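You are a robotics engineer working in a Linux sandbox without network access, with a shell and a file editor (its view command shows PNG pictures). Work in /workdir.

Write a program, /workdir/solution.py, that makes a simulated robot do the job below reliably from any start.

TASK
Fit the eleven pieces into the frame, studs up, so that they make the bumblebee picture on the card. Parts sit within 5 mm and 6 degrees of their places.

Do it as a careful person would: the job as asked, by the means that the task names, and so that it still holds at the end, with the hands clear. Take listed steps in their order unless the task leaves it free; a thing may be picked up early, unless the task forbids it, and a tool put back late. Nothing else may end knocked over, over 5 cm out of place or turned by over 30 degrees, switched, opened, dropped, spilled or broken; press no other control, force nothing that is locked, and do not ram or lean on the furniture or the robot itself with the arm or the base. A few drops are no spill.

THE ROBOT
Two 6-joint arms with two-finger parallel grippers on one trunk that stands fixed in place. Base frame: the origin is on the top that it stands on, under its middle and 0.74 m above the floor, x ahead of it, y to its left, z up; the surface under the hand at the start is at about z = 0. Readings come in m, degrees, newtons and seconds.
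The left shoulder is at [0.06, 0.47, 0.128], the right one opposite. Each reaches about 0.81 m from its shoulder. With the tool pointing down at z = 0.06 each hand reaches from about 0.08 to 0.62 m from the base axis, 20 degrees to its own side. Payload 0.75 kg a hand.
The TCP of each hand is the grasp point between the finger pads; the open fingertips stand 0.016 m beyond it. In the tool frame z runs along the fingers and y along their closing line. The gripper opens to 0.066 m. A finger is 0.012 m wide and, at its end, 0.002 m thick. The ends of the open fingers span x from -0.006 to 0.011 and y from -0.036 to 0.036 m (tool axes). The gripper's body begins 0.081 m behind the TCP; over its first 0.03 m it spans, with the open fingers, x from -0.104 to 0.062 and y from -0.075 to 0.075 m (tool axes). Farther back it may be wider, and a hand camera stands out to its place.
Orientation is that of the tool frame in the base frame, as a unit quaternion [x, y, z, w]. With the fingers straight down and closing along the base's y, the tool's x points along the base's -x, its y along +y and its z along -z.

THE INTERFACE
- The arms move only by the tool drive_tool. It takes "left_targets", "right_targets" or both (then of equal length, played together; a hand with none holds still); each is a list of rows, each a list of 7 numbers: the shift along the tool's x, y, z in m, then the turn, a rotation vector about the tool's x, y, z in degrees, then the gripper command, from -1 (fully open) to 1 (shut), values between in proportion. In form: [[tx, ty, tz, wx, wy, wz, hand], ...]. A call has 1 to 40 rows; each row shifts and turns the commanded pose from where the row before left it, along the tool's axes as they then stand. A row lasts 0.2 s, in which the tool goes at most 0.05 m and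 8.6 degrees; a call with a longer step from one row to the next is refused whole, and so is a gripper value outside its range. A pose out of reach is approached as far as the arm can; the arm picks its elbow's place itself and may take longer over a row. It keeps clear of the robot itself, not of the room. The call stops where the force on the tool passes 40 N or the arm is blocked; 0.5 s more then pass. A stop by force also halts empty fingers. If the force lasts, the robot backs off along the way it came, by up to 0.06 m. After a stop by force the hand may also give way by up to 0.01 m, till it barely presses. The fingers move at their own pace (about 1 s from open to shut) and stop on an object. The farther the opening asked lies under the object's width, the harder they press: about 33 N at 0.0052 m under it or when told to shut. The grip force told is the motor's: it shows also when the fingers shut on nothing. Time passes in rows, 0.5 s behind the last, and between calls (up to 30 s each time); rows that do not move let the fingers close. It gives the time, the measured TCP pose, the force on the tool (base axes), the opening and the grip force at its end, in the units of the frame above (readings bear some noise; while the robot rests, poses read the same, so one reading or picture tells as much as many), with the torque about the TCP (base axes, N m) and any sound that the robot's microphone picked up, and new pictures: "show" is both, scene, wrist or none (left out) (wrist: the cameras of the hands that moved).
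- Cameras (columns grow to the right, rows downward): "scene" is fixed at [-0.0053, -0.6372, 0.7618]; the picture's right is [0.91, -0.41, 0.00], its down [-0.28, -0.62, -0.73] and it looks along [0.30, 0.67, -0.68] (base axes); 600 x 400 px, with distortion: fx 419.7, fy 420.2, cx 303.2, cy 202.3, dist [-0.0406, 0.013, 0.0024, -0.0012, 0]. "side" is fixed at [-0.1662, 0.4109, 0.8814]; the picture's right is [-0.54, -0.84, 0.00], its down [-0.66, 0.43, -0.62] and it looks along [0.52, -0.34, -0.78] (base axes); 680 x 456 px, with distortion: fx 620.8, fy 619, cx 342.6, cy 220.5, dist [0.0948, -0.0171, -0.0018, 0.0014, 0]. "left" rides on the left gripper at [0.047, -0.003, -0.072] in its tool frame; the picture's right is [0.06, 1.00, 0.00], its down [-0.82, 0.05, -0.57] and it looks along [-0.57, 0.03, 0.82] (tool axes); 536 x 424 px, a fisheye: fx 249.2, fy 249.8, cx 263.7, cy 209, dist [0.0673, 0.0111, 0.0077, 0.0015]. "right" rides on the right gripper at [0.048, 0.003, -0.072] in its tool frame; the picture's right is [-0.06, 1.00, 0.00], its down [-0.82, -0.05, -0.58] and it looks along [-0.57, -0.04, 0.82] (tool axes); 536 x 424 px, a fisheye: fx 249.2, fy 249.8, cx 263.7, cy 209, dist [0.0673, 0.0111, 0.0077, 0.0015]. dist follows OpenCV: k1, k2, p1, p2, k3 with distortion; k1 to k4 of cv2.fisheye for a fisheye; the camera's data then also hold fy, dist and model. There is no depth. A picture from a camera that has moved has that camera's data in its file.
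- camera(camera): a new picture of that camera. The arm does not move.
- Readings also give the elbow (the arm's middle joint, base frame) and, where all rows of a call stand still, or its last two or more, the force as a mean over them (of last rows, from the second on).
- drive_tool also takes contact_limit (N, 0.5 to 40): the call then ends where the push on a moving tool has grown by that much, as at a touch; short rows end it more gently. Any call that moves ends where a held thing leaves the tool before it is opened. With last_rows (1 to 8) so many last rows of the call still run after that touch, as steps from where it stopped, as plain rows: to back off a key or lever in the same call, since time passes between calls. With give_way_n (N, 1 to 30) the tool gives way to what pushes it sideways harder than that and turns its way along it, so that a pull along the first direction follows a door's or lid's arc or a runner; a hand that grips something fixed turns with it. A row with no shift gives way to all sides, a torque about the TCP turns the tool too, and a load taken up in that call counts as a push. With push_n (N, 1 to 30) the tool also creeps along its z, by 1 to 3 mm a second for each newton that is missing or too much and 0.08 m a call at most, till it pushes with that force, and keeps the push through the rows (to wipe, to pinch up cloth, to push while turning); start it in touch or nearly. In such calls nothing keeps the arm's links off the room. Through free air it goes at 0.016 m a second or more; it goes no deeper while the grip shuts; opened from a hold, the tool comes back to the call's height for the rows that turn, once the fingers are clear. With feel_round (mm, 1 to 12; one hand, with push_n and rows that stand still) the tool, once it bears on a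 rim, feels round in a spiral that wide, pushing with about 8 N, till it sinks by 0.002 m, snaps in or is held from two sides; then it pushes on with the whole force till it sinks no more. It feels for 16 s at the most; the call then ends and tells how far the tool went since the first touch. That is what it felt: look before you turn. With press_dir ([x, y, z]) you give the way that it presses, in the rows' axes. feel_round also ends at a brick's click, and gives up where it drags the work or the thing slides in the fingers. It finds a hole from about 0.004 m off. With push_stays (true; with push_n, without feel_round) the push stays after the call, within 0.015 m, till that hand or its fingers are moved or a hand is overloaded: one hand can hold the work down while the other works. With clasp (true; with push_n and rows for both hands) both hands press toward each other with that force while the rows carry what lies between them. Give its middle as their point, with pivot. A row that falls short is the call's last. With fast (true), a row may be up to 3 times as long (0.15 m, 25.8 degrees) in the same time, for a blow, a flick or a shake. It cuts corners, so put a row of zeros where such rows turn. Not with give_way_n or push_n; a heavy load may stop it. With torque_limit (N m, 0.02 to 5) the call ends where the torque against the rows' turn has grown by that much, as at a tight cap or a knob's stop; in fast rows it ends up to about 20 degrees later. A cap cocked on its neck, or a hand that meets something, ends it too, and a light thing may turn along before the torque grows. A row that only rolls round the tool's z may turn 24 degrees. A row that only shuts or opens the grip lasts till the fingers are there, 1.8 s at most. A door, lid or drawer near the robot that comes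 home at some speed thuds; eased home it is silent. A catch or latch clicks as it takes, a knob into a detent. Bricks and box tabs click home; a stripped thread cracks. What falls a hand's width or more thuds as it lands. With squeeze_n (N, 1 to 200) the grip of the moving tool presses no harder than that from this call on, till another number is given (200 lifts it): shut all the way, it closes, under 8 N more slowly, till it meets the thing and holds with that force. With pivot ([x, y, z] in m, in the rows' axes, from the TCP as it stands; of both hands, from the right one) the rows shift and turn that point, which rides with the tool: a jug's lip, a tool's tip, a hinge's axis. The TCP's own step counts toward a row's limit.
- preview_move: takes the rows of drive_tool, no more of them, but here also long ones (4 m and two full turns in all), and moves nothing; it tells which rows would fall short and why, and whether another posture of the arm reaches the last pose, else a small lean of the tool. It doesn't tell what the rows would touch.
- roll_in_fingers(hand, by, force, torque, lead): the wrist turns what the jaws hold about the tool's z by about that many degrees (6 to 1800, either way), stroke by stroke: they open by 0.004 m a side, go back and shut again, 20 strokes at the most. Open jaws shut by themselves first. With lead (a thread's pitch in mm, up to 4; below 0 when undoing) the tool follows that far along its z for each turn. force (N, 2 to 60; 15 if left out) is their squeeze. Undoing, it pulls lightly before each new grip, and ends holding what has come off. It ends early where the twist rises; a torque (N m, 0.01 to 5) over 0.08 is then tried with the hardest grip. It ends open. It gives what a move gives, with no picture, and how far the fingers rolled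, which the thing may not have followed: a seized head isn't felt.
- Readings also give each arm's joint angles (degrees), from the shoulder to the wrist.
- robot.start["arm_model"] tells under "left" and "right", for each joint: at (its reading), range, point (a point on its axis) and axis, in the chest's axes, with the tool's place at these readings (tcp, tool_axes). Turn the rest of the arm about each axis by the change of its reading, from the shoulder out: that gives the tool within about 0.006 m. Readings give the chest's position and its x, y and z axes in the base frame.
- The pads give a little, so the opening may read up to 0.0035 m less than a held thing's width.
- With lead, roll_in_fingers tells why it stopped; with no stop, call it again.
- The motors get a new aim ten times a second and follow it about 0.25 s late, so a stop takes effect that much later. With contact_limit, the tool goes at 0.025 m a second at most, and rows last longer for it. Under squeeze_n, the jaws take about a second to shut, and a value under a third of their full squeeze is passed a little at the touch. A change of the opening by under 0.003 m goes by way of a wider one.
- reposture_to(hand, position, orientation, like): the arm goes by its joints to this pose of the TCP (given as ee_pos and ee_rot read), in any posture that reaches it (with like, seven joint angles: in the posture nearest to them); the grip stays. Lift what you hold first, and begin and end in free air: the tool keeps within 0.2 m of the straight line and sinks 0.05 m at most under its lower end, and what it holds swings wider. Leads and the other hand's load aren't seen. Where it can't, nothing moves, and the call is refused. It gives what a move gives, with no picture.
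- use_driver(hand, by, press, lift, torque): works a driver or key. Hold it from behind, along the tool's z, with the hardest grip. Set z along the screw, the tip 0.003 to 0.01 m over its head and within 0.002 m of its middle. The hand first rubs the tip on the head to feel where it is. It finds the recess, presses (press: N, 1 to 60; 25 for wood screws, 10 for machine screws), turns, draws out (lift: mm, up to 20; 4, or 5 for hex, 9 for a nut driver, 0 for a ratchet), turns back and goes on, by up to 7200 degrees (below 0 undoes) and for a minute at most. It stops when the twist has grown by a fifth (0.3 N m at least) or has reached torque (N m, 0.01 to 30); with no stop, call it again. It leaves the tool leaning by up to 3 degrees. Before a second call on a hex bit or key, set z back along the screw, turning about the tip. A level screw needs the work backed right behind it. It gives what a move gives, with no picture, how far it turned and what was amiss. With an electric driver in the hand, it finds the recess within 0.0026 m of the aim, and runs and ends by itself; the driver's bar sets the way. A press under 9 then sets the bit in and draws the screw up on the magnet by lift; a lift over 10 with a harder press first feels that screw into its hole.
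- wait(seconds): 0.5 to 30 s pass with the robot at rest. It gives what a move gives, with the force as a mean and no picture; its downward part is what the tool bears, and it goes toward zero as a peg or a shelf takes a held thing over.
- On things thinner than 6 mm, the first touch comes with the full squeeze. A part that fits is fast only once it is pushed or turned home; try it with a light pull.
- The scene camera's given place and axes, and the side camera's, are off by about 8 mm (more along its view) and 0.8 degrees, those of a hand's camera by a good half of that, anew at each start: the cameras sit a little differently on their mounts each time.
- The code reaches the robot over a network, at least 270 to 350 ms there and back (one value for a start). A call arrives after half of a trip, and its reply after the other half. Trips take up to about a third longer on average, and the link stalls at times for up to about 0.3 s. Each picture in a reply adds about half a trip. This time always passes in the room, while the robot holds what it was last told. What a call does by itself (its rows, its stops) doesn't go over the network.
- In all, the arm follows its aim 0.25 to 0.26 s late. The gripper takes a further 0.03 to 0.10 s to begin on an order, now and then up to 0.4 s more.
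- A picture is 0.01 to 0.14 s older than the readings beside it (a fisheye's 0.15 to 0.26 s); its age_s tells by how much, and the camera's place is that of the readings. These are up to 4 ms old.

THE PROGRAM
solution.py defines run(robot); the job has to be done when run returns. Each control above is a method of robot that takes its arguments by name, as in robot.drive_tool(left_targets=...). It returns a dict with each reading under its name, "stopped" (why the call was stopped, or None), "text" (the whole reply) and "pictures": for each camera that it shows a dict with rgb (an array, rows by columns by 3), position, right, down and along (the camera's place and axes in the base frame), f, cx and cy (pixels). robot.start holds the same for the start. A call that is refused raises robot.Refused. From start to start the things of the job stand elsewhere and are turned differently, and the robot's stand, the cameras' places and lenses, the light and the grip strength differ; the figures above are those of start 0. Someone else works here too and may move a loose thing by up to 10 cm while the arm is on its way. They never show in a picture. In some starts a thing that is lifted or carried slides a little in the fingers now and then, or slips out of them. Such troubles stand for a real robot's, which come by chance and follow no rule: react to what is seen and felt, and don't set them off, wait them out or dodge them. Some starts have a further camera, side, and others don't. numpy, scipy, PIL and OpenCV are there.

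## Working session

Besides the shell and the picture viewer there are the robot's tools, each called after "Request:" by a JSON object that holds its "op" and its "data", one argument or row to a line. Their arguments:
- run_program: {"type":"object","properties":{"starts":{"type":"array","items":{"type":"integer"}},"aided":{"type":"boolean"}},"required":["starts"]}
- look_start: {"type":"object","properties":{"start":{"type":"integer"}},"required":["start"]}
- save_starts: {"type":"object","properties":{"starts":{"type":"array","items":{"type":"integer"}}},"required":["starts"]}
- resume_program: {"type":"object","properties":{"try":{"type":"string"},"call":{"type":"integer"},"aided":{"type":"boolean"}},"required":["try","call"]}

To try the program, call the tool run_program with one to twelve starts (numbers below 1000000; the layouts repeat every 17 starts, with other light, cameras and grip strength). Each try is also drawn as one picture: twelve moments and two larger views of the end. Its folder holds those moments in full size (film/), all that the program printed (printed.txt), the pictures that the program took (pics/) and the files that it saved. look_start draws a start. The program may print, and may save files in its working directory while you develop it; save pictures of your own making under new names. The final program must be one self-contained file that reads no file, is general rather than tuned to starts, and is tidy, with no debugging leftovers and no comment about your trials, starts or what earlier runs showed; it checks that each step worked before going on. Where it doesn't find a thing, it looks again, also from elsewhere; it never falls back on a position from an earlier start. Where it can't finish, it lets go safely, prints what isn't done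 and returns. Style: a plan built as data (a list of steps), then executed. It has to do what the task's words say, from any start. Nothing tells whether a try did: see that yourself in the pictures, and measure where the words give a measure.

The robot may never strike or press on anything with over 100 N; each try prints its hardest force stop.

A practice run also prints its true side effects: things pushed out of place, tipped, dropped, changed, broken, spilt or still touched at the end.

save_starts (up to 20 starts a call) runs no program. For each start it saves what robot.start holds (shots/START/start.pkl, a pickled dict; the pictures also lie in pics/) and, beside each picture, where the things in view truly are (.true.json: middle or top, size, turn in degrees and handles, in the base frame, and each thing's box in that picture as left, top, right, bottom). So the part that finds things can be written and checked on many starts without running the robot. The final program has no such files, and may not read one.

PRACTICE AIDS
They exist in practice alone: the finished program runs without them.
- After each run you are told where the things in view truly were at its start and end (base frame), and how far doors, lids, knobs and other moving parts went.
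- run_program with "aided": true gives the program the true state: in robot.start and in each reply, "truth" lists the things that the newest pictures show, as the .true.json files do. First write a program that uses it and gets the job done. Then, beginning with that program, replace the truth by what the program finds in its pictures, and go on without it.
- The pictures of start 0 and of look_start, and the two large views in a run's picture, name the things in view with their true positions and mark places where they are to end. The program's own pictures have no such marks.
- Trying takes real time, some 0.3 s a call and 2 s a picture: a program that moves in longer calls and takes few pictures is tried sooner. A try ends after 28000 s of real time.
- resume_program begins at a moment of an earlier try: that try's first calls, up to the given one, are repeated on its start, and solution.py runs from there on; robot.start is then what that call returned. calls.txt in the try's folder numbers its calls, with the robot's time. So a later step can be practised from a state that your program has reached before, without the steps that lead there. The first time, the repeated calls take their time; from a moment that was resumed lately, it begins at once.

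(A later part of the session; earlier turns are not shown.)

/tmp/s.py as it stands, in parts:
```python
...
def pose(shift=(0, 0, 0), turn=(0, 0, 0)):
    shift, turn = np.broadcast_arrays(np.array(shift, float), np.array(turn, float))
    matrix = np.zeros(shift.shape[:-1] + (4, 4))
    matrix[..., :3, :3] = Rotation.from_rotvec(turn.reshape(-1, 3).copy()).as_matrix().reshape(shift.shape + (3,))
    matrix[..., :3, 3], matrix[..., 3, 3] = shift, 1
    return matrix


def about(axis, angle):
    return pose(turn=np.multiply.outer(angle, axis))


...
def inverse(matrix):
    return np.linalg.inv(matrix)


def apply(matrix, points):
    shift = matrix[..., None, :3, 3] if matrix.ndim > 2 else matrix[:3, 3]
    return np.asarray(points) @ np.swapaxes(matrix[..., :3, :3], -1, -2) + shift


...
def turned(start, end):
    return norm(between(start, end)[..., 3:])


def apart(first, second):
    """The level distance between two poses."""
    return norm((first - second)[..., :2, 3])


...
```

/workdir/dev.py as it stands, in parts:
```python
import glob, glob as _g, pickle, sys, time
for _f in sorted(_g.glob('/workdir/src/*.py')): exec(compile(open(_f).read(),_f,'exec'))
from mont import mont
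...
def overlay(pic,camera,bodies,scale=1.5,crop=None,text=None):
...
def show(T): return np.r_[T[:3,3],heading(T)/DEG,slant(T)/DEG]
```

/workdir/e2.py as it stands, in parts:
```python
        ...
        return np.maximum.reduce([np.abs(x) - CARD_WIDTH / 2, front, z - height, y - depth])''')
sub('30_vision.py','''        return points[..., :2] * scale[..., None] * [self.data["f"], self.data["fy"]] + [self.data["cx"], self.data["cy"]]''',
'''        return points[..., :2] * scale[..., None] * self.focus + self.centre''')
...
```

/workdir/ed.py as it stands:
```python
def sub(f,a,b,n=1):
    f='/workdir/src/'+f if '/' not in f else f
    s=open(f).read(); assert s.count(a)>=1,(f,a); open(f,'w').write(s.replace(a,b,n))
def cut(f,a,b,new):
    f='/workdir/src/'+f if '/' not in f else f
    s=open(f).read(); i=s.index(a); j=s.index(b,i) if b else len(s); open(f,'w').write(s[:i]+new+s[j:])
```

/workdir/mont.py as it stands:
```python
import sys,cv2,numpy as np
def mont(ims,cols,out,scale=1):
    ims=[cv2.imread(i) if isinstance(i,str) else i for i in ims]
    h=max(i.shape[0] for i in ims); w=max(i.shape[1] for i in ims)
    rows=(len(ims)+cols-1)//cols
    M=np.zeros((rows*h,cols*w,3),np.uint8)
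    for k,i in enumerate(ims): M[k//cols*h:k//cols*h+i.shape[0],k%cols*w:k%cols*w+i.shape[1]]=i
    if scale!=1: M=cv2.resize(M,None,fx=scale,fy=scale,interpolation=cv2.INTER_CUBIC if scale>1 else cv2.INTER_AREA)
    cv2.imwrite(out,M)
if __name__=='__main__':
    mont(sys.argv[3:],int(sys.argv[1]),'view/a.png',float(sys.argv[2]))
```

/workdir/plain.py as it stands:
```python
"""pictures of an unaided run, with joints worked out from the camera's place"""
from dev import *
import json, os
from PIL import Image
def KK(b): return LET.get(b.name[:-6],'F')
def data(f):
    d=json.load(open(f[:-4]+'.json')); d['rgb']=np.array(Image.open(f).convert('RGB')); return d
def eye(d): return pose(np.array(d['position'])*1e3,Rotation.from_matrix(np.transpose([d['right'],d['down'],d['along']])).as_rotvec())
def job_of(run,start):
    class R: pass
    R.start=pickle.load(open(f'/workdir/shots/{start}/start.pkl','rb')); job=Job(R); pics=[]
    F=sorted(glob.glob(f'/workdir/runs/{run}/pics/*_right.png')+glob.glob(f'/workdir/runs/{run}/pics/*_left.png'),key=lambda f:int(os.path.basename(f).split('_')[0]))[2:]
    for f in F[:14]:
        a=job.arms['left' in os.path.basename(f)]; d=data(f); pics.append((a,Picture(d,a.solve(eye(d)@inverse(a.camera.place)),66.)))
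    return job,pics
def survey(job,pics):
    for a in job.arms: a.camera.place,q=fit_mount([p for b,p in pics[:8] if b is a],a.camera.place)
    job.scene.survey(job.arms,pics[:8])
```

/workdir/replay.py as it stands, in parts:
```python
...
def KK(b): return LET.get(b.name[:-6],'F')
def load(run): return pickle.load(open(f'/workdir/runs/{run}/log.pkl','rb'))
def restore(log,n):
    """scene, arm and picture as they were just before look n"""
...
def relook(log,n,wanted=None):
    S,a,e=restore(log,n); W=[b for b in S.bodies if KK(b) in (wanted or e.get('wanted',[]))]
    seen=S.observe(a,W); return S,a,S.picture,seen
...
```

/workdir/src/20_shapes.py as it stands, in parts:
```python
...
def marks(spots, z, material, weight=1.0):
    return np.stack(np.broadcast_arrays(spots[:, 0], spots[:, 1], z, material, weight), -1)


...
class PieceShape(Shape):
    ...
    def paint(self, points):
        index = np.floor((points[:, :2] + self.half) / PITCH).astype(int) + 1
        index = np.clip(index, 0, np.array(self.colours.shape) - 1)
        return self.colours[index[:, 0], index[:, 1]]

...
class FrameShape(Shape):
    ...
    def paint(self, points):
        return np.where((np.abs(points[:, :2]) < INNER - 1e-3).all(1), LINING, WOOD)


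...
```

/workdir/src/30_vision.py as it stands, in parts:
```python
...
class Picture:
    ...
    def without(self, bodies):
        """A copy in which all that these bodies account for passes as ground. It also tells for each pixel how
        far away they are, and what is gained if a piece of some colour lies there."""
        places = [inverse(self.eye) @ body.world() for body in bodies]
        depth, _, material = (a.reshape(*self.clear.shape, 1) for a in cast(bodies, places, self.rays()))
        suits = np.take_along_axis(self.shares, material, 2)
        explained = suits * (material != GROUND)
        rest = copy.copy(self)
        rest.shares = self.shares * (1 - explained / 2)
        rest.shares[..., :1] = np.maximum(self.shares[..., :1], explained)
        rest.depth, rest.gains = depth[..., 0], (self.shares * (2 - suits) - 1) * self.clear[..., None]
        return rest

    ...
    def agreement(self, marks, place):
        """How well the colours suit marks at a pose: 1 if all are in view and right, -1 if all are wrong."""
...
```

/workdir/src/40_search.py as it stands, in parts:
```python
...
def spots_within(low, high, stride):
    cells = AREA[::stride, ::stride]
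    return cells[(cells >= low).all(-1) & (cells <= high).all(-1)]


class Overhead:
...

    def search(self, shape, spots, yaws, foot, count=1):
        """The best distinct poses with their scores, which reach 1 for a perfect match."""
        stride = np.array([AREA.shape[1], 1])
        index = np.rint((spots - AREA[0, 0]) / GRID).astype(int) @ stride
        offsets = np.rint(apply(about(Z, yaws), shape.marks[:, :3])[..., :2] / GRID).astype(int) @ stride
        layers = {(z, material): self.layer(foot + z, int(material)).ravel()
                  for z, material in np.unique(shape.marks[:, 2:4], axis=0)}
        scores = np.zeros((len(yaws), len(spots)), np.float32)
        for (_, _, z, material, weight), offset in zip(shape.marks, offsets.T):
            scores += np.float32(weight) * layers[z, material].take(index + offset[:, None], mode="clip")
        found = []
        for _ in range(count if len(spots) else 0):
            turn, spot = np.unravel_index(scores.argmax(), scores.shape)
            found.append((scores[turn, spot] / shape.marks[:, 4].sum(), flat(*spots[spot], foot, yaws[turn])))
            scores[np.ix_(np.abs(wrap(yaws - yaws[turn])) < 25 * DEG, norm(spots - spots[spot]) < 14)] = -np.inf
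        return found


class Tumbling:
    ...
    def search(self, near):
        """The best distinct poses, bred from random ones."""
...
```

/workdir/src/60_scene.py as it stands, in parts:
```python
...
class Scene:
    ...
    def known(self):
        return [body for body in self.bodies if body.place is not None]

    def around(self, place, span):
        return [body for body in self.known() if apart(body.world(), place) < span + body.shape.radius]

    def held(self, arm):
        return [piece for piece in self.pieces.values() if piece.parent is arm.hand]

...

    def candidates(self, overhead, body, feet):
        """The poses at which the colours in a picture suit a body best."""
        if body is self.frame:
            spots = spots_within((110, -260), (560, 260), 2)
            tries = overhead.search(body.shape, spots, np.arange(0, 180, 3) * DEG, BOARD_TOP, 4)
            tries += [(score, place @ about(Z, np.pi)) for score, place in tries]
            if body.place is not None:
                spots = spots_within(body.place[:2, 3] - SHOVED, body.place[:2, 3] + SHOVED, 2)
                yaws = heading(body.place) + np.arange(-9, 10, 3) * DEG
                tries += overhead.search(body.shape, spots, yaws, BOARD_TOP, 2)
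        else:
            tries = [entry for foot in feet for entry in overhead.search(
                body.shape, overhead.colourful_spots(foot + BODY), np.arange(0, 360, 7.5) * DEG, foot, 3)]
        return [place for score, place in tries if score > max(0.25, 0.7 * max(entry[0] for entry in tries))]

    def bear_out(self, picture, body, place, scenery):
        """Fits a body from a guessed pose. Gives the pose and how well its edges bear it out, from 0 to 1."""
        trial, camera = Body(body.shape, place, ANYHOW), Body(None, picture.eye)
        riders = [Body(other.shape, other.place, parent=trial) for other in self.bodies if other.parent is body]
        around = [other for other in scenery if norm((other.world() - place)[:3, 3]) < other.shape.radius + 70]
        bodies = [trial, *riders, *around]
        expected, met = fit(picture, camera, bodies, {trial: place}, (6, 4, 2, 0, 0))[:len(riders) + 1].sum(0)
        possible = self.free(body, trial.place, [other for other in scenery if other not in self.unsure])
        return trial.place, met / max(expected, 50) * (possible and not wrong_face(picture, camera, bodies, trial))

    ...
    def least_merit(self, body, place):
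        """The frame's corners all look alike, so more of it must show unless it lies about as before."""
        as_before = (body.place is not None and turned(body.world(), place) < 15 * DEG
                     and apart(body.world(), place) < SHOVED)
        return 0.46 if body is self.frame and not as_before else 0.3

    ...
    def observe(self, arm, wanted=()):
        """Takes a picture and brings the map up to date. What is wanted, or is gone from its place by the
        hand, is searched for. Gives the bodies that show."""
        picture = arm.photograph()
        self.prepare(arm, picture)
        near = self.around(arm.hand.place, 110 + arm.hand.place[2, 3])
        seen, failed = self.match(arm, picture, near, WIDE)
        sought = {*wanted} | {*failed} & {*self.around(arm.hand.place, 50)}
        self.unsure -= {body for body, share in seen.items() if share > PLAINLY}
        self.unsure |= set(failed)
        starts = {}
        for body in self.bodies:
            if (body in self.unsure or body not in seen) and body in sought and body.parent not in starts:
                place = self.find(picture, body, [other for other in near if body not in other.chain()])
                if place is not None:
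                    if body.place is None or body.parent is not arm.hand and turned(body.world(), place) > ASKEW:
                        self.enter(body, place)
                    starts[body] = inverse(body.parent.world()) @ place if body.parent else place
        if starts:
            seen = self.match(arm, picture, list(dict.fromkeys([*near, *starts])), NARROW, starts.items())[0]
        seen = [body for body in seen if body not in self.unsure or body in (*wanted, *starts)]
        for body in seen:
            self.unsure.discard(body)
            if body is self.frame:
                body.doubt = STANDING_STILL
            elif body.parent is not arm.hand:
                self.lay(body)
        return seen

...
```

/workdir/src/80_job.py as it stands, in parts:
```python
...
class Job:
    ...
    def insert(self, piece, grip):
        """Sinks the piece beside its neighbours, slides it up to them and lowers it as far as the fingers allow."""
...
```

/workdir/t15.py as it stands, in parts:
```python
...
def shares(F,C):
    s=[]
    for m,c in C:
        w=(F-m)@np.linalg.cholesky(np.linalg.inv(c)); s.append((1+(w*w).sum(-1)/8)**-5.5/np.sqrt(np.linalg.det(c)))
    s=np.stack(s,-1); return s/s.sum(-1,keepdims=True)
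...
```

```bash
cd /workdir; grep -E "FAULTS|TROUBLE|PLAN|RIGHT|NORIGHTING|FALLEN|MISSING|TUMBLE|NUDGE|NOGRIP|SHOVE" runs/023_start234/trace.txt | cut -c1-260 | head -120
```

```text
   0.0 FAULTS {'L': ('tumble', 0.94, 56, -90, 93), 'M': ('route', 0.81), 'N': ('at', 7.0, 5.0, 22, -2), 'H': ('shove', -14, 51)}
  27.7 PLAN N left w23 at [  0. -12.] tilt 20 lean 0 cost 0.0 open 41 card 121 from [234. 299.   9. -62.   0.] home
  73.2 TROUBLE staged drop
  81.6   look#14 l F206/226 H86/92 N148/149 hand moved [-1.   4.4 -1.6]  off [16.3  4.1  5.5 -0.3 -9.1 -1.7] true [14.7  5.  -1.  -1. ] FALLEN N at [380.  62.  31.] slant 9 true [381.  62.  31.] tilt 9 3.0s
  81.6 PLAN N left w23 at [24. 12.] tilt 10 lean 0 cost 0.0 open 41 card 170 from [380.  64.  23.  80.   9.] home
  87.8   look#15 l F200/204 H103/109 P73/73 B67/68 N181/181 hand moved [ 0.9 -1.8  0.4]  off [16.3  4.2  5.1 -0.  -9.2 -1.6] true [14.7  5.  -1.  -1. ] FALLEN N at [380.  62.  31.] slant 9 true [381.  62.  31.] tilt 9 4.1s
  92.6   look#16 l F129/144 H96/103 P37/38 B46/46 N153/153 hand moved [-0.  -0.2 -0.4]  off [16.   4.3  5.7 -0.5 -9.3 -1.7] true [14.7  5.  -1.  -1. ] FALLEN N at [380.  62.  32.] slant 9 true [381.  62.  31.] tilt 9 2.4s
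 121.0 PLAN P left w47 at [0. 0.] tilt -0 lean 0 cost 0.0 open 65 card 175 from [267. 188.   9. -61.   0.] home
 149.6 TROUBLE the left arm did not get there: stopped in row 20 (left hand): the held thing left the tool; the commanded pose is now the measured one
 153.1   look#25 l F186/189 H112/112 P131/133 B40/40 N150/151 hand moved [-0.2  1.9 -0.9]  FALLEN P at [301. 140.  27.] slant 17 true [301. 139.  27.] tilt 16 2.9s
 153.1 PLAN P left w47 at [0. 0.] tilt -0 lean 0 cost 0.0 open 65 card 155 from [301. 138.  20. 163.  17.] home
 159.3   look#26 l F71/73 H46/46 S79/81 P151/152 B153/156 N142/142 hand moved [ 0.5 -1.7  0.2]  FALLEN P at [301. 140.  27.] slant 17 true [301. 139.  27.] tilt 16 1.9s
 163.6   look#27 l F47/47 H20/20 P144/147 B129/129 N83/83 hand moved [ 0.8 -0.3 -0.2]  FALLEN P at [301. 140.  27.] slant 17 true [301. 139.  27.] tilt 16 1.9s
 208.6 PLAN O right w47 at [0. 0.] tilt 20 lean 0 cost 0.0 open 65 card 116 from [ 310. -337.    9.  140.    0.] home
 258.7 PLAN B left w47 at [-12.   0.] tilt 30 lean 0 cost 0.0 open 65 card 62 from [360. 283.  10.  -5.   0.] home
 307.4 PLAN M left w47 at [-12.   0.] tilt 30 lean 0 cost 0.0 open 65 card 71 from [522. 424.   0. -81.   0.] home
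 345.5 TROUBLE staged drop
 351.7 PLAN M right w47 at [-12.   0.] tilt 20 lean 0 cost 0.9 open 65 card 128 from [353.  52.  38.  96.   0.] home
 400.2 PLAN T right w23 at [0. 0.] tilt -0 lean 0 cost 0.0 open 41 card 150 from [ 246. -202.   10. -153.    0.] home
 449.2 PLAN G right w47 at [12.  0.] tilt 20 lean 0 cost 0.0 open 65 card 74 from [ 424. -303.    9.  133.    0.] home
 488.8 PLAN L right w23 at [ 0. 24.] tilt 20 lean 0 cost 0.0 open 41 card 207 from [ 457. -484.    1.   93.    0.] home
 521.1 TUMBLE L 36 [273.  16.  87. -12.  40.]
 524.2 TROUBLE staged drop
 531.2   look#78 r F204/205 H83/88 L131/138 G103/116 P73/73 T99/114 O83/91 M73/73 B118/119 N33/33 hand moved [-1.3  3.2 -1.6]  FALLEN L at [202.  49.  22.] slant 18 true [204.  47.  22.] tilt 18 3.0s
 531.2 PLAN L left w23 at [ 0. 24.] tilt -0 lean 0 cost 0.0 open 41 card 49 from [205.  49.  15. -47.  18.] home
 542.0   look#79 l F73/86 H63/73 L147/147 G130/132 T83/89 O51/54 M33/36 B47/49 N!11/11 hand moved [ 0.3 -2.7  1.4]  FALLEN L at [203.  49.  22.] slant 18 true [204.  47.  22.] tilt 18 1.6s
 546.8   look#80 l F58/66 L93/93 G93/97 T38/38 O36/37 B!10/12 hand moved [ 0.4  0.1 -0.6]  FALLEN L at [203.  49.  22.] slant 18 true [204.  47.  22.] tilt 18 1.6s
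 579.6 PLAN S left w47 at [0. 0.] tilt 10 lean 0 cost 0.0 open 65 card 67 from [108. 223.  -0. 146.   0.] home
 633.2 PLAN C right w47 at [0. 0.] tilt -0 lean 0 cost 0.0 open 65 card 70 from [  91. -160.    6.   33.    0.] home
 688.5 PLAN H left w23 at [12. 24.] tilt 10 lean 0 cost 0.0 open 41 card 31 from [413. 179.  10.   5.   0.] home
 710.3 SHOVE ('shove', -14, 51)
 715.9   look#104 l H93/101 C!3/21 P!0/1 T!10/17 hand moved [0.5 0.3 0.4]  off [ 2.9 -0.3 52.5  1.3 -3.9 -0.2] true [48.5 23.3 48.   0. ] held [-1.  -0.  -0.7 -0.1  3.1  0. ] MISSING F 6.1s
 715.9 TROUBLE the frame does not show
 763.3   look#107 l H113/118 S94/108 L113/138 P62/80 O64/99 B!11/26 N99/109 hand moved [-1.1  0.6 -1.6]  MISSING F 16.4s
 781.4   look#108 l S87/87 L95/95 G77/81 P73/73 O93/119 N81/89 hand moved [-2.8  2.7 -1. ]  MISSING F 18.0s
 805.3   look#109 l H93/102 C69/93 S60/62 L80/81 G81/88 P76/76 O102/110 B138/159 N57/57 hand moved [2.4 1.  0.3]  MISSING F 17.8s
 824.6   look#110 l H86/87 C53/58 S60/61 L86/91 G28/31 P72/74 T!26/38 O59/68 B80/97 N101/104 hand moved [ 2.  -5.5  4.9]  MISSING F 2.4s
 828.5   look#111 l C98/110 S73/73 L78/78 G56/56 P75/76 T!6/15 O101/110 B127/153 N126/128 hand moved [-1.6  2.6 -1. ]  MISSING F 3.0s
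 832.1   look#112 l F!0/21 B!18/18 N27/27 hand moved [ 0.7 -0.   0.2]  MISSING F 2.0s
 839.4   look#113 r C78/90 S83/83 L94/95 G35/37 P70/70 T!8/23 O84/120 M104/117 B127/137 N110/110 hand moved [ 1.3  1.6 -1.6]  MISSING F 3.9s
 849.6   look#114 l H104/104 C!5/7 S75/77 L114/115 G74/74 P71/72 T!1/2 O89/105 M!4/5 B82/95 N112/115 hand moved [-1.  -1.1  2.5]  MISSING F 3.0s
 858.0   look#115 r B!12/12 N28/28 hand moved [ 0.3 -1.2 -0.4]  MISSING F 2.0s
 861.3   look#116 r H102/107 C99/113 S48/48 G!8/10 P!3/3 T!5/11 O70/94 M71/96 B110/129 N39/39 hand moved [0.2 2.4 0.3]  MISSING F 3.4s
 869.5   look#117 l C73/83 S52/52 L74/76 G26/27 P77/77 T!16/18 O50/59 M35/48 B78/89 N94/96 hand moved [2.7 1.  3.1]  MISSING F 3.1s
 873.8   look#118 l H88/93 L!10/10 P!14/17 hand moved [-0.8  0.9  0.4]  MISSING F 1.8s
 876.1   look#119 l H85/91 hand moved [0.3 0.8 1. ]  MISSING F 1.8s
 879.3   look#120 l N60/75 hand moved [ 0.4 -1.5 -0.3]  MISSING F 1.8s
 884.1   look#121 r C130/157 S83/83 L65/79 G60/83 P67/68 O80/104 M87/91 B121/127 N87/93 hand moved [-1.9  2.4 -1.1]  MISSING F 3.2s
 890.9   look#122 l  hand moved [0. 0. 0.]  MISSING F 1.5s
 897.1   look#123 r H74/78 M47/53 hand moved [ 0.4 -0.1  0.9]  MISSING F 2.7s
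 899.8   look#124 r H121/127 hand moved [-0.1 -0.6  0.9]  MISSING F 2.1s
 903.4   look#125 r M58/59 B20/21 hand moved [ 0.1 -1.9 -0.5]  MISSING F 1.7s
 905.8   look#126 r  hand moved [0. 0. 0.]  MISSING F 1.5s
 910.4   look#127 l F!10/43 hand moved [0. 0. 0.]  MISSING F 1.6s
 913.9   look#128 r  hand moved [0. 0. 0.]  MISSING F 1.6s
 913.9 TROUBLE the frame is nowhere to be seen
 923.4   look#130 l H110/115 C68/68 S88/88 L109/109 G73/73 P78/78 T68/68 O100/101 M43/43 B101/102 N104/104 hand moved [-0.2  0.1 -0.4]  MISSING F 3.2s
 929.5   look#131 l C!13/13 S86/86 L93/93 G69/69 P72/72 T36/36 O102/102 M!15/15 B124/124 N86/86 hand moved [-2.7  2.2 -1.1]  MISSING F 3.1s
 938.9   look#132 l H97/104 C68/70 S56/58 L83/84 G79/79 P75/75 T85/85 O101/102 M82/82 B122/122 N55/55 hand moved [2.8 1.3 0.6]  MISSING F 2.2s
 944.2   look#133 l H88/90 C57/58 S70/70 L89/93 G83/83 P74/76 T62/65 O60/61 M33/36 B76/77 N97/100 hand moved [ 2.  -5.6  4.2]  MISSING F 2.4s
 948.1   look#134 l C98/99 S70/70 L78/78 G85/85 P78/78 T79/82 O103/103 M71/71 B112/113 N128/128 hand moved [-1.5  2.  -0.7]  MISSING F 3.0s
 951.7   look#135 l F!0/20 B!5/5 N28/28 hand moved [ 0.9 -0.1  0.2]  MISSING F 1.7s
 959.1   look#136 r C78/82 S92/92 L95/96 G84/87 P72/72 T78/90 O90/102 M68/68 B125/126 N110/111 hand moved [ 1.4  0.2 -0.8]  MISSING F 2.9s
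 968.2   look#137 l H104/104 C!1/1 S68/70 L115/115 G83/83 P75/75 T29/29 O91/100 M!2/2 B74/81 N112/115 hand moved [-0.8 -0.4  2.1]  MISSING F 2.5s
 976.4   look#138 r B!16/16 N39/39 hand moved [-0.3 -0.4 -0.2]  MISSING F 1.7s
 979.7   look#139 r H102/107 C101/103 S47/48 G32/40 P!1/1 T81/87 O73/87 M71/71 B105/110 N38/38 hand moved [0.  0.7 0.6]  MISSING F 3.2s
 987.8   look#140 l C79/87 S67/68 L74/76 G86/89 P77/77 T61/67 O60/64 M31/38 B72/80 N92/96 hand moved [1.6 0.7 2.3]  MISSING F 2.9s
 992.0   look#141 l H75/79 L!14/15 P!18/23 hand moved [-0.7 -0.2  0.4]  MISSING F 1.8s
 994.4   look#142 l H84/89 hand moved [0.2 0.9 1.1]  MISSING F 1.9s
 997.5   look#143 l N55/71 hand moved [ 0.3 -0.1 -0.6]  MISSING F 1.8s
1002.4   look#144 r C126/144 S83/83 L64/77 G61/74 P65/67 T67/80 O76/94 M92/97 B119/127 N85/92 hand moved [-1.2  1.8 -1.4]  MISSING F 2.8s
1009.1   look#145 l  hand moved [0. 0. 0.]  MISSING F 1.6s
1015.4   look#146 r H72/75 T!5/5 M46/50 hand moved [ 0.3 -0.4  0.8]  MISSING F 1.6s
1017.7   look#147 r H122/127 hand moved [-0.2 -0.7  0.9]  MISSING F 1.9s
1021.2   look#148 r M58/61 B23/24 hand moved [-0.7 -0.3  0.1]  MISSING F 1.5s
1023.5   look#149 r  hand moved [0. 0. 0.]  MISSING F 1.4s
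1028.2   look#150 l F!16/41 hand moved [0. 0. 0.]  MISSING F 1.6s
1031.7   look#151 r  hand moved [0. 0. 0.]  MISSING F 1.5s
1031.7 TROUBLE the frame is nowhere to be seen
1037.3   look#152 r C23/31 S91/91 L81/84 G64/67 P77/77 T44/50 O94/104 M56/58 B120/123 N90/90 hand moved [ 1.9  0.3 -0.2]  MISSING F 2.7s
1047.7   look#153 l C!19/19 S89/89 L93/95 G71/71 P67/67 T42/42 O94/94 M!17/17 B123/123 N68/68 hand moved [-3.9  0.3 -6.9]  MISSING F 2.8s
1057.1   look#154 l H96/103 C67/69 S61/62 L82/84 G83/83 P75/75 T89/89 O100/101 M82/82 B128/128 N51/51 hand moved [1.2 1.6 1.1]  MISSING F 2.0s
1070.5   look#155 r C22/27 S91/91 L83/85 G76/84 P65/65 T32/40 O88/95 M20/22 B114/118 N77/78 hand moved [ 0.1 -0.1 -1. ]  MISSING F 2.6s
1079.8   look#156 l C97/98 S73/73 L78/78 G85/85 P78/78 T89/93 O102/103 M68/68 B119/119 N128/128 hand moved [ 0.5 -1.8  2.1]  MISSING F 2.9s
1083.4   look#157 l F!0/21 B20/20 N27/27 hand moved [-0.1  0.  -0. ]  MISSING F 1.5s
1090.7   look#158 r C77/82 S90/90 L96/96 G77/84 P72/72 T84/90 O91/102 M68/68 B125/125 N110/111 hand moved [ 0.3 -0.4 -1. ]  MISSING F 2.8s
1099.9   look#159 l H104/104 C!4/4 S72/74 L113/115 G82/83 P73/74 T29/29 O89/97 M!3/3 B77/83 N112/115 hand moved [-0.7 -1.3  2.3]  MISSING F 2.4s
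1108.1   look#160 r B!14/14 N30/30 hand moved [ 0.2 -0.4 -0.1]  MISSING F 1.7s
1111.5   look#161 r H102/106 C98/103 S45/46 G28/38 P!1/1 T75/86 O66/85 M69/70 B104/109 N37/37 hand moved [-0.3  0.4  1.2]  MISSING F 3.2s
1119.6   look#162 l C80/86 S70/70 L74/77 G84/87 P76/77 T58/70 O55/62 M36/43 B72/81 N89/93 hand moved [1.2 0.7 2.3]  MISSING F 3.0s
1124.1   look#163 l H78/83 L!11/11 P!16/19 hand moved [-0.3 -0.4  0.8]  MISSING F 1.7s
1126.4   look#164 l H84/90 hand moved [0.2 1.2 1.2]  MISSING F 1.7s
1129.7   look#165 l N53/66 hand moved [ 0.7  0.4 -0.4]  MISSING F 1.7s
1134.5   look#166 r C130/144 S83/84 L67/81 G63/73 P64/66 T78/84 O79/94 M94/98 B123/127 N86/92 hand moved [-0.8  2.7 -1.4]  MISSING F 2.9s
1141.2   look#167 l  hand moved [0. 0. 0.]  MISSING F 1.6s
1147.5   look#168 r H70/73 T!5/5 M46/50 hand moved [-0.2 -0.7  0.7]  MISSING F 1.6s
1149.8   look#169 r H120/127 hand moved [ 0.1 -0.8  1. ]  MISSING F 2.2s
1153.2   look#170 r M59/60 B21/22 hand moved [-0.3 -0.6 -0.2]  MISSING F 1.7s
1155.5   look#171 r  hand moved [0. 0. 0.]  MISSING F 1.5s
1160.2   look#172 l F!17/35 hand moved [0. 0. 0.]  MISSING F 1.6s
1163.7   look#173 r  hand moved [0. 0. 0.]  MISSING F 1.8s
1163.7 TROUBLE the frame is nowhere to be seen
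1171.8   look#175 r C31/34 S90/90 L78/85 G65/67 P76/77 T43/54 O96/105 M69/70 B122/124 N90/90 hand moved [ 0.3 -0.4  0.6]  MISSING F 2.8s
1182.2   look#176 l C22/22 S89/89 L94/95 G68/68 P65/65 T45/45 O97/97 M24/24 B124/124 N70/70 hand moved [-4.3 -0.2 -6.3]  MISSING F 2.5s
1191.7   look#177 l H96/103 C69/72 S60/60 L82/84 G85/85 P75/75 T88/89 O101/102 M87/87 B125/125 N47/47 hand moved [ 1.1  1.5 -0. ]  MISSING F 2.1s
1205.1   look#178 r C25/29 S91/91 L84/86 G75/84 P64/64 T37/46 O85/92 M35/35 B116/119 N78/78 hand moved [ 0.3 -0.2 -1.1]  MISSING F 2.1s
1213.9   look#179 l C97/98 S73/73 L78/78 G85/85 P79/79 T88/91 O101/103 M79/79 B118/119 N128/128 hand moved [ 0.4 -1.9  2.3]  MISSING F 2.7s
1217.5   look#180 l F!0/21 B20/20 N27/27 hand moved [ 0. -0.  0.]  MISSING F 1.6s
1224.8   look#181 r C77/82 S90/90 L89/91 G78/84 P72/72 T91/100 O90/101 M89/89 B122/124 N111/111 hand moved [ 0.5 -0.3 -0.5]  MISSING F 2.7s
1233.9   look#182 l H104/104 C!4/4 S72/74 L114/114 G85/86 P74/75 T28/29 O85/95 M!3/3 B76/84 N112/115 hand moved [-0.8 -0.9  2.1]  MISSING F 2.4s
1242.1   look#183 r B!15/15 N36/36 hand moved [ 0.1  0.1 -0.1]  MISSING F 1.6s
1245.4   look#184 r H102/107 C100/103 S48/48 G36/42 P!1/1 T70/85 O66/78 M71/71 B107/111 N39/39 hand moved [-0.1 -0.3  0.9]  MISSING F 3.7s
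1254.2   look#185 l C80/85 S68/69 L74/78 G84/88 P77/77 T60/67 O57/64 M34/42 B74/82 N86/93 hand moved [0.9 0.9 2.1]  MISSING F 2.8s
1258.4   look#186 l H75/80 L!14/14 P!19/24 hand moved [-0.5 -0.6  0.7]  MISSING F 1.7s
1260.8   look#187 l H85/90 hand moved [0.4 1.  1.1]  MISSING F 2.0s
1263.9   look#188 l N52/70 hand moved [ 0.3  0.5 -0.8]  MISSING F 1.9s
1268.7   look#189 r C131/144 S83/84 L64/80 G59/73 P65/66 T72/80 O83/95 M94/99 B122/127 N85/92 hand moved [-0.4  2.1 -1.8]  MISSING F 3.5s
1275.3   look#190 l  hand moved [0. 0. 0.]  MISSING F 1.8s
1281.6   look#191 r H65/68 T!5/5 M46/50 hand moved [-0.2 -0.6  0.9]  MISSING F 1.8s
1283.9   look#192 r H123/127 hand moved [-0.  -0.5  0.7]  MISSING F 2.4s
```

```bash
cd /workdir && export OMP_NUM_THREADS=1 OPENBLAS_NUM_THREADS=1 && cat > t39.py <<'EOF'
from replay import *
import dev
log=load(sys.argv[1]); ims=[]
_fl=Scene.find_level
def fl(S,overhead,body,feet,scenery=()):
    if body is S.frame:
        picture=overhead.pictures[0]; TF=picture.truth.get('F')
        for place in S.candidates(overhead,body,feet):
            p,share=S.bear_out(picture,body,place,scenery); ag=picture.agreement(body.shape.marks,p)
            print('   cand',show(place).round(0),'->',show(p).round(0),'share %.2f agree %.2f merit %.2f need %.2f'%(share,ag,ag*share**2,S.least_merit(body,p)))
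        print('   true',show(TF).round(0) if TF is not None else None,'belief',show(body.place).round(0))
    return _fl(S,overhead,body,feet,scenery)
Scene.find_level=fl
for n in map(int,sys.argv[2:]):
    print(n); S,a,p,seen=relook(log,n); print('  seen',''.join(map(KK,seen))); ims.append(overlay(p,a.camera,S.known(),1,text=str(n)+' '+''.join(map(KK,seen))))
mont(ims,3,'view/a.png')
EOF
timeout 550 python t39.py 023_start234 104 107 108 109 111 113
```

```text
104
   true [328.  -6.   9.  82.   0.] belief [312.  45.   9.  82.   0.]
  seen H
107
   cand [330.  -6.   9.  81.   0.] -> [328.  -4.   9.  82.   0.] share 0.79 agree 0.32 merit 0.20 need 0.30
   cand [330.  -6.   9. -99.   0.] -> [328.  -4.   9. -98.   1.] share 0.50 agree -0.02 merit -0.00 need 0.46
   cand [330.  -6.   9.  82.   0.] -> [328.  -4.   9.  82.   0.] share 0.79 agree 0.32 merit 0.20 need 0.30
   true [328.  -6.   9.  82.   0.] belief [312.  45.   9.  82.   0.]
  seen HSLPON
108
   cand [330.   0.   9.  81.   0.] -> [328.  -4.   9.  82.   0.] share 0.56 agree 0.12 merit 0.04 need 0.30
   cand [330.   0.   9. -99.   0.] -> [328.  -3.   9. -98.   1.] share 0.49 agree -0.12 merit -0.03 need 0.46
   cand [330.   0.   9.  82.   0.] -> [328.  -4.   9.  82.   0.] share 0.56 agree 0.12 merit 0.04 need 0.30
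   true [328.  -6.   9.  82.   0.] belief [312.  45.   9.  82.   0.]
  seen SLGPON
109
   cand [324.  -6.   9.  82.   0.] -> [328.  -4.   9.  82.   0.] share 0.62 agree 0.14 merit 0.05 need 0.30
   true [328.  -6.   9.  82.   0.] belief [312.  45.   9.  82.   0.]
  seen HCSLGPOBN
111
   cand [330.  -6.   9.  81.   0.] -> [328.  -4.   9.  82.   0.] share 0.77 agree 0.38 merit 0.22 need 0.30
   cand [330.  -6.   9. -99.   0.] -> [329.  -4.   7. -99.   1.] share 0.51 agree 0.11 merit 0.03 need 0.46
   cand [330.  -6.   9.  82.   0.] -> [328.  -4.   9.  82.   1.] share 0.77 agree 0.38 merit 0.22 need 0.30
   true [328.  -6.   9.  82.   0.] belief [312.  45.   9.  82.   0.]
  seen CSLGPOBN
113
   cand [330.   0.   9.  81.   0.] -> [328.  -4.   9.  82.   0.] share 0.75 agree 0.46 merit 0.26 need 0.30
   cand [330.   0.   9. -99.   0.] -> [328.  -3.   9. -98.   1.] share 0.51 agree 0.15 merit 0.04 need 0.46
   cand [330.   0.   9.  82.   0.] -> [328.  -4.   9.  82.   0.] share 0.75 agree 0.46 merit 0.26 need 0.30
   true [328.  -6.   9.  82.   0.] belief [312.  45.   9.  82.   0.]
  seen CSLGPOMBN
```

View /workdir/view/a.png

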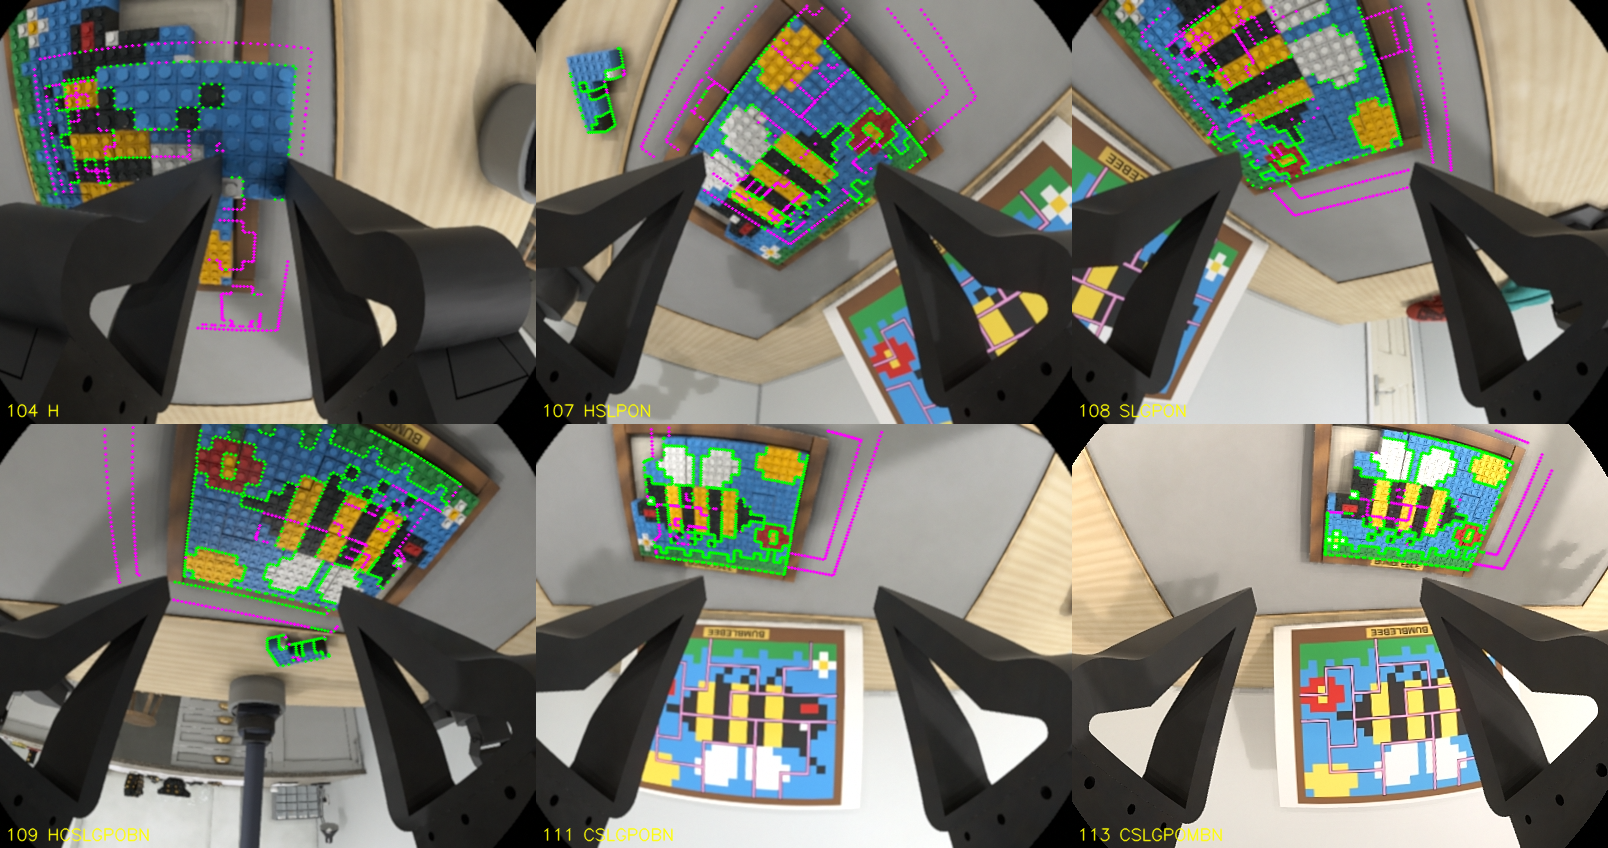

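```bash
cd /workdir && grep -l "frame" t2*.py t3*.py | xargs wc -l; for f in t29.py t30.py t32.py t33.py; do echo "== $f"; head -c 900 $f; echo; done; grep -n "\.search(\|\.marks" src/*.py
```

```text
   15 t21.py
   21 t22.py
   23 t23.py
   24 t24.py
   18 t27.py
   36 t29.py
   18 t3.py
    7 t30.py
   12 t33.py
   16 t39.py
  190 total
== t29.py
# stud test statistics: raw spread and spread after removing a smooth surface, for upright and inverted pieces
from replay import *
import dev, glob
def spreads(picture,camera,bodies,body):
    if not len(body.shape.patches): return None
    places=[inverse(camera.world())@o.world() for o in bodies]; place=places[bodies.index(body)]
    studded=inverse(place)[2,3]>BODY
    g=np.mgrid[-4:4.1,-4:4.1].reshape(2,-1).T
    window=np.insert(g,2,studded*(BODY+STUD/2),1)
    points=apply(place,np.insert(body.shape.patches,2,0,1)[:,None]+window)
    pixels,distance=picture.project(points),norm(points.mean(1)); rays=points.mean(1)/distance[:,None]
    plain=picture.sees(pixels).all(1)&(np.abs(rays@place[:3,2])>0.55)&(distance<250)
    plain&=cast(bodies,places,rays)[0]>distance-4
    if plain.sum()<2: return None
    V=np.log(lookup(picture.rgb,pixels).mean(-1)+12)[plain]
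    A=np.c_[np.ones(len(g
== t30.py
# surveys of unaided runs: what is missing, frame merits
from plain import *
for r in sys.argv[1:]:
    st=int(r.split('start')[1]); job,pics=job_of(r,105); S=job.scene
    for a in job.arms: a.camera.place,q=fit_mount([p for b,p in pics[:8] if b is a],a.camera.place)
    L=list(S.sightings(pics[:8]))
    print(r,' '.join('%s%s'%(KK(b),[round(float(m),2) for m,x,*_ in L if x is b][:4 if b is S.frame else 2]) for b in S.bodies).replace(', ',',').replace('0.','.'),flush=True)

== t32.py
import glob,re,numpy as np
rows=[]
for f in sorted(glob.glob('runs/01[25]_*/trace.txt')):
    if '210' in f: continue
    for l in open(f):
        m=re.search(r'look#(\d+) . F(\d+)/(\d+)',l)
        if m: rows.append((int(m.group(2))/int(m.group(3)),int(m.group(3)),f[5:-10],int(m.group(1))))
rows.sort()
print(len(rows))
for lo in (32,60,90): 
    r=[x for x in rows if x[1]>=lo]; print(lo,[(round(x[0],2),)+x[1:] for x in r[:14]]); print(np.histogram([x[0] for x in r],[0,.3,.4,.45,.5,.55,.62,.8,1.01])[0])
r=[]
for l in open('runs/015_start210/trace.txt'):
    m=re.search(r'look#(\d+) . F!?(\d+)/(\d+)',l)
    if m and 23<int(m.group(1))<175 and int(m.group(3))>=32: r.append(int(m.group(2))/int(m.group(3)))
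print('wrong',np.histogram(r,[0,.3,.4,.45,.5,.55,.62,.8,1.01])[0])

== t33.py
from replay import *
log=load('015_start210')
S,a,e=restore(log,24)
_bo=Scene.bear_out
def bo(S,p,b,place,sc):
    r=_bo(S,p,b,place,sc)
    if b is S.frame: print('  try',show(place).round(0),'->',show(r[0]).round(0),'share %.2f agree %.2f'%(r[1],p.agreement(b.shape.marks,r[0])),'need',S.least_merit(b,r[0]))
    return r
Scene.bear_out=bo
print('belief',show(S.frame.place),'true',show(e['truth']['F']) if 'F' in e['truth'] else None)
seen=S.observe(a,[b for b in S.bodies if KK(b) in e['wanted']]); print([KK(b) for b in seen],show(S.frame.place))
cv2.imwrite('view/a.png',overlay(S.picture,a.camera,S.known(),1.5))

src/20_shapes.py:27:        self.boxes, self.edges, self.marks = np.array(boxes, float), np.vstack(edges), np.vstack(marks)
src/20_shapes.py:163:        self.marks = np.vstack([marks(ring_samples(-inner - gap, inner + gap, 0, 50), BOARD_TOP, material)
src/20_shapes.py:175:        self.marks = marks(points, points[:, 2], STUD_COLOURS[tuple(index.T)])
src/40_search.py:38:        offsets = np.rint(apply(about(Z, yaws), shape.marks[:, :3])[..., :2] / GRID).astype(int) @ stride
src/40_search.py:40:                  for z, material in np.unique(shape.marks[:, 2:4], axis=0)}
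src/40_search.py:42:        for (_, _, z, material, weight), offset in zip(shape.marks, offsets.T):
src/40_search.py:47:            found.append((scores[turn, spot] / shape.marks[:, 4].sum(), flat(*spots[spot], foot, yaws[turn])))
src/60_scene.py:70:            tries = overhead.search(body.shape, spots, np.arange(0, 180, 3) * DEG, BOARD_TOP, 4)
src/60_scene.py:75:                tries += overhead.search(body.shape, spots, yaws, BOARD_TOP, 2)
src/60_scene.py:77:            tries = [entry for foot in feet for entry in overhead.search(
src/60_scene.py:95:        found = [(picture.agreement(body.shape.marks, place) * share ** 2, share, place) for place, share in found]
src/60_scene.py:122:        guesses = tumbling.search(picture.eye[:3, 3] if body.place is None else body.world()[:3, 3])
src/60_scene.py:256:            body.place = overhead.search(body.shape, spots_within(low, high, stride), yaws, 0)[0][1]
```

```bash
cd /workdir && export OMP_NUM_THREADS=1 OPENBLAS_NUM_THREADS=1 && sed -i "s#_g.glob('/workdir/src/\*.py')#_g.glob(__import__('os').environ.get('SRC','/workdir/src')+'/*.py')#" dev.py && head -3 dev.py && cp -r src old/src_023 && cat > t40.py <<'EOF'
# frame re-finding: belief displaced, by number of pieces in the frame
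from replay import *
import glob
R=np.random.default_rng(int(sys.argv[1])); res=[]
for f in sorted(glob.glob('runs/02[23]_*/log.pkl'))[int(sys.argv[1])%2::2]:
    run=f[5:-8]; log=load(run)
    E=[e for e in log if e['tag']=='pic' and e['n']>9 and 'F' in e['truth'] and e['bodies']['F'][0] is not None and apart(e['bodies']['F'][0],e['truth']['F'])<8 and 'F' not in e['unsure']]
    got=0
    for e in R.permutation(E):
        S,a,e=restore(log,e['n']); F0=S.frame.place
        if apart(a.tip(),F0)>130 or a.tip()[2,3]<70: continue
        n=sum(p.parent is S.frame for p in S.pieces.values()); ang=R.uniform(0,6.3); d=R.uniform(25,90)
        S.frame.place=pose((d*np.cos(ang),d*np.sin(ang),0))@F0@about(Z,R.uniform(-10,10)*DEG)
        t=time.time(); seen=S.observe(a,[S.frame,*S.held(a)]); t=time.time()-t
        r='miss' if S.frame not in seen else 'ok' if apart(S.frame.place,F0)<8 and turned(S.frame.place,F0)<3*DEG else 'WRONG'
        lost=n-sum(p.parent is S.frame for p in S.pieces.values())
        res.append((n,bool(S.held(a)),r,lost,t)); got+=1
        if r=='WRONG' or len(sys.argv)>2 and r=='miss': print(run,e['n'],n,r,show(S.frame.place).round(0),show(F0).round(0),flush=True)
        if got>=6: break
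for held in (False,True):
  for lo,hi in ((0,2),(3,6),(7,11)):
    x=[r for r in res if lo<=r[0]<=hi and r[1]==held]
    print('held',held,'riders',lo,hi,{k:sum(r[2]==k for r in x) for k in ('ok','miss','WRONG')},'detached',sum(r[3] for r in x),'time %.1f'%np.mean([r[4] for r in x] or [0]))
EOF
(SRC=/workdir/old/src_023 timeout 570 python t40.py 0 > o0.txt 2>&1 &); SRC=/workdir/old/src_023 timeout 570 python t40.py 1 > o1.txt 2>&1; sleep 20; cat o0.txt o1.txt
```

```text
import glob, glob as _g, pickle, sys, time
for _f in sorted(_g.glob(__import__('os').environ.get('SRC','/workdir/src')+'/*.py')): exec(compile(open(_f).read(),_f,'exec'))
from mont import mont
held False riders 0 2 {'ok': 3, 'miss': 8, 'WRONG': 0} detached -2 time 0.8
held False riders 3 6 {'ok': 7, 'miss': 8, 'WRONG': 0} detached -3 time 2.9
held False riders 7 11 {'ok': 1, 'miss': 10, 'WRONG': 0} detached 7 time 11.3
held True riders 0 2 {'ok': 4, 'miss': 7, 'WRONG': 0} detached 0 time 0.5
held True riders 3 6 {'ok': 4, 'miss': 6, 'WRONG': 0} detached 3 time 3.9
held True riders 7 11 {'ok': 0, 'miss': 14, 'WRONG': 0} detached 7 time 6.9
```

```bash
cd /workdir && sleep 45; cat o0.txt; echo; cat o1.txt; pgrep -af t40
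```

```text
held False riders 0 2 {'ok': 3, 'miss': 8, 'WRONG': 0} detached -2 time 0.8
held False riders 3 6 {'ok': 7, 'miss': 8, 'WRONG': 0} detached -3 time 2.9
held False riders 7 11 {'ok': 1, 'miss': 10, 'WRONG': 0} detached 7 time 11.3
held True riders 0 2 {'ok': 4, 'miss': 7, 'WRONG': 0} detached 0 time 0.5
held True riders 3 6 {'ok': 4, 'miss': 6, 'WRONG': 0} detached 3 time 3.9
held True riders 7 11 {'ok': 0, 'miss': 14, 'WRONG': 0} detached 7 time 6.9
7870 timeout 570 python t40.py 0
```

```bash
cd /workdir && cat > e3.py <<'EOF'
from ed import sub
sub('40_search.py','''    def search(self, shape, spots, yaws, foot, count=1):''','''    def search(self, marks, spots, yaws, foot, count=1):''')
sub('40_search.py','apply(about(Z, yaws), shape.marks[:, :3])','apply(about(Z, yaws), marks[:, :3])')
sub('40_search.py','np.unique(shape.marks[:, 2:4], axis=0)','np.unique(marks[:, 2:4], axis=0)')
sub('40_search.py','zip(shape.marks, offsets.T)','zip(marks, offsets.T)')
sub('40_search.py','/ shape.marks[:, 4].sum()','/ marks[:, 4].sum()')
sub('60_scene.py','''    def candidates(self, overhead, body, feet):
        """The poses at which the colours in a picture suit a body best."""
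        if body is self.frame:
            spots = spots_within((110, -260), (560, 260), 2)
            tries = overhead.search(body.shape, spots,''','''    def riders(self, body):
        return [other for other in self.bodies if other.parent is body]

    def colours(self, body):
        """The marks by which a body is searched for. The frame's include some studs of the pieces in it."""
        found = body.shape.marks
        for piece in self.riders(body):
            covered = piece.shape.gap(apply(inverse(piece.place), found[:, :3])) < 0
            studs = np.insert(piece.shape.studs[::4], 2, BODY, 1)
            found = np.r_[found[~covered], marks(apply(piece.place, studs), FLOOR + BODY, piece.shape.paint(studs))]
        return found

    def candidates(self, overhead, body, feet):
        """The poses at which the colours in a picture suit a body best."""
        colours = self.colours(body)
        if body is self.frame:
            spots = spots_within((110, -260), (560, 260), 2)
            tries = overhead.search(colours, spots,''')
sub('60_scene.py','tries += overhead.search(body.shape, spots, yaws, BOARD_TOP, 2)','tries += overhead.search(colours, spots, yaws, BOARD_TOP, 2)')
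sub('60_scene.py','''                body.shape, overhead.colourful_spots''','''                colours, overhead.colourful_spots''')
sub('60_scene.py','for other in self.bodies if other.parent is body]\n        around','for other in self.riders(body)]\n        around')
sub('60_scene.py','picture.agreement(body.shape.marks, place)','picture.agreement(self.colours(body), place)')
sub('60_scene.py','overhead.search(body.shape, spots_within(low, high, stride), yaws, 0)','overhead.search(body.shape.marks, spots_within(low, high, stride), yaws, 0)')
sub('60_scene.py','''        return [piece for piece in self.pieces.values() if piece.parent is arm.hand]''','''        return self.riders(arm.hand)''')
sub('60_scene.py','''        sought = {*wanted} | {*failed} & {*self.around(arm.hand.place, 50)}
''','''        close = self.around(arm.hand.place, 50)
        sought = {*wanted, *(body for body in failed if body in close and body.parent not in failed)}
''')
sub('30_vision.py','''        rest.shares[..., :1] = np.maximum(self.shares[..., :1], explained)
''','''        rest.shares[..., [GROUND, LINING]] = np.maximum(self.shares[..., [GROUND, LINING]], explained)
''')
EOF
python e3.py; cat o0.txt; export OMP_NUM_THREADS=1 OPENBLAS_NUM_THREADS=1; pkill -f t40.py; (timeout 560 python t40.py 0 > o0.txt 2>&1 &); timeout 560 python t40.py 1 > o1.txt 2>&1; sleep 15; cat o0.txt o1.txt
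```

```text
held False riders 0 2 {'ok': 9, 'miss': 2, 'WRONG': 0} detached -6 time 0.6
held False riders 3 6 {'ok': 14, 'miss': 1, 'WRONG': 0} detached -8 time 1.2
held False riders 7 11 {'ok': 11, 'miss': 0, 'WRONG': 0} detached -7 time 1.1
held True riders 0 2 {'ok': 4, 'miss': 7, 'WRONG': 0} detached 0 time 0.6
held True riders 3 6 {'ok': 3, 'miss': 7, 'WRONG': 0} detached 0 time 0.7
held True riders 7 11 {'ok': 6, 'miss': 8, 'WRONG': 0} detached 0 time 0.9
```

```bash
cd /workdir && sleep 30; cat o0.txt; pgrep -af t40; ls -la runs/023_start234/log.pkl runs/023_start233/log.pkl; free -g
```

```text
held False riders 0 2 {'ok': 2, 'miss': 1, 'WRONG': 0} detached -2 time 0.6
held False riders 3 6 {'ok': 9, 'miss': 6, 'WRONG': 0} detached -7 time 0.8
held False riders 7 11 {'ok': 14, 'miss': 2, 'WRONG': 0} detached -4 time 1.0
held True riders 0 2 {'ok': 4, 'miss': 8, 'WRONG': 0} detached 0 time 0.6
held True riders 3 6 {'ok': 2, 'miss': 10, 'WRONG': 0} detached 0 time 0.7
held True riders 7 11 {'ok': 6, 'miss': 8, 'WRONG': 0} detached 1 time 3.6
-rw-r--r-- 1 agent agent  89183069 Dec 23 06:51 runs/023_start233/log.pkl
-rw-r--r-- 1 agent agent 214615800 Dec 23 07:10 runs/023_start234/log.pkl
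               total        used        free      shared  buff/cache   available
Mem:               3           0           2           0           1           3
Swap:              0           0           0
```

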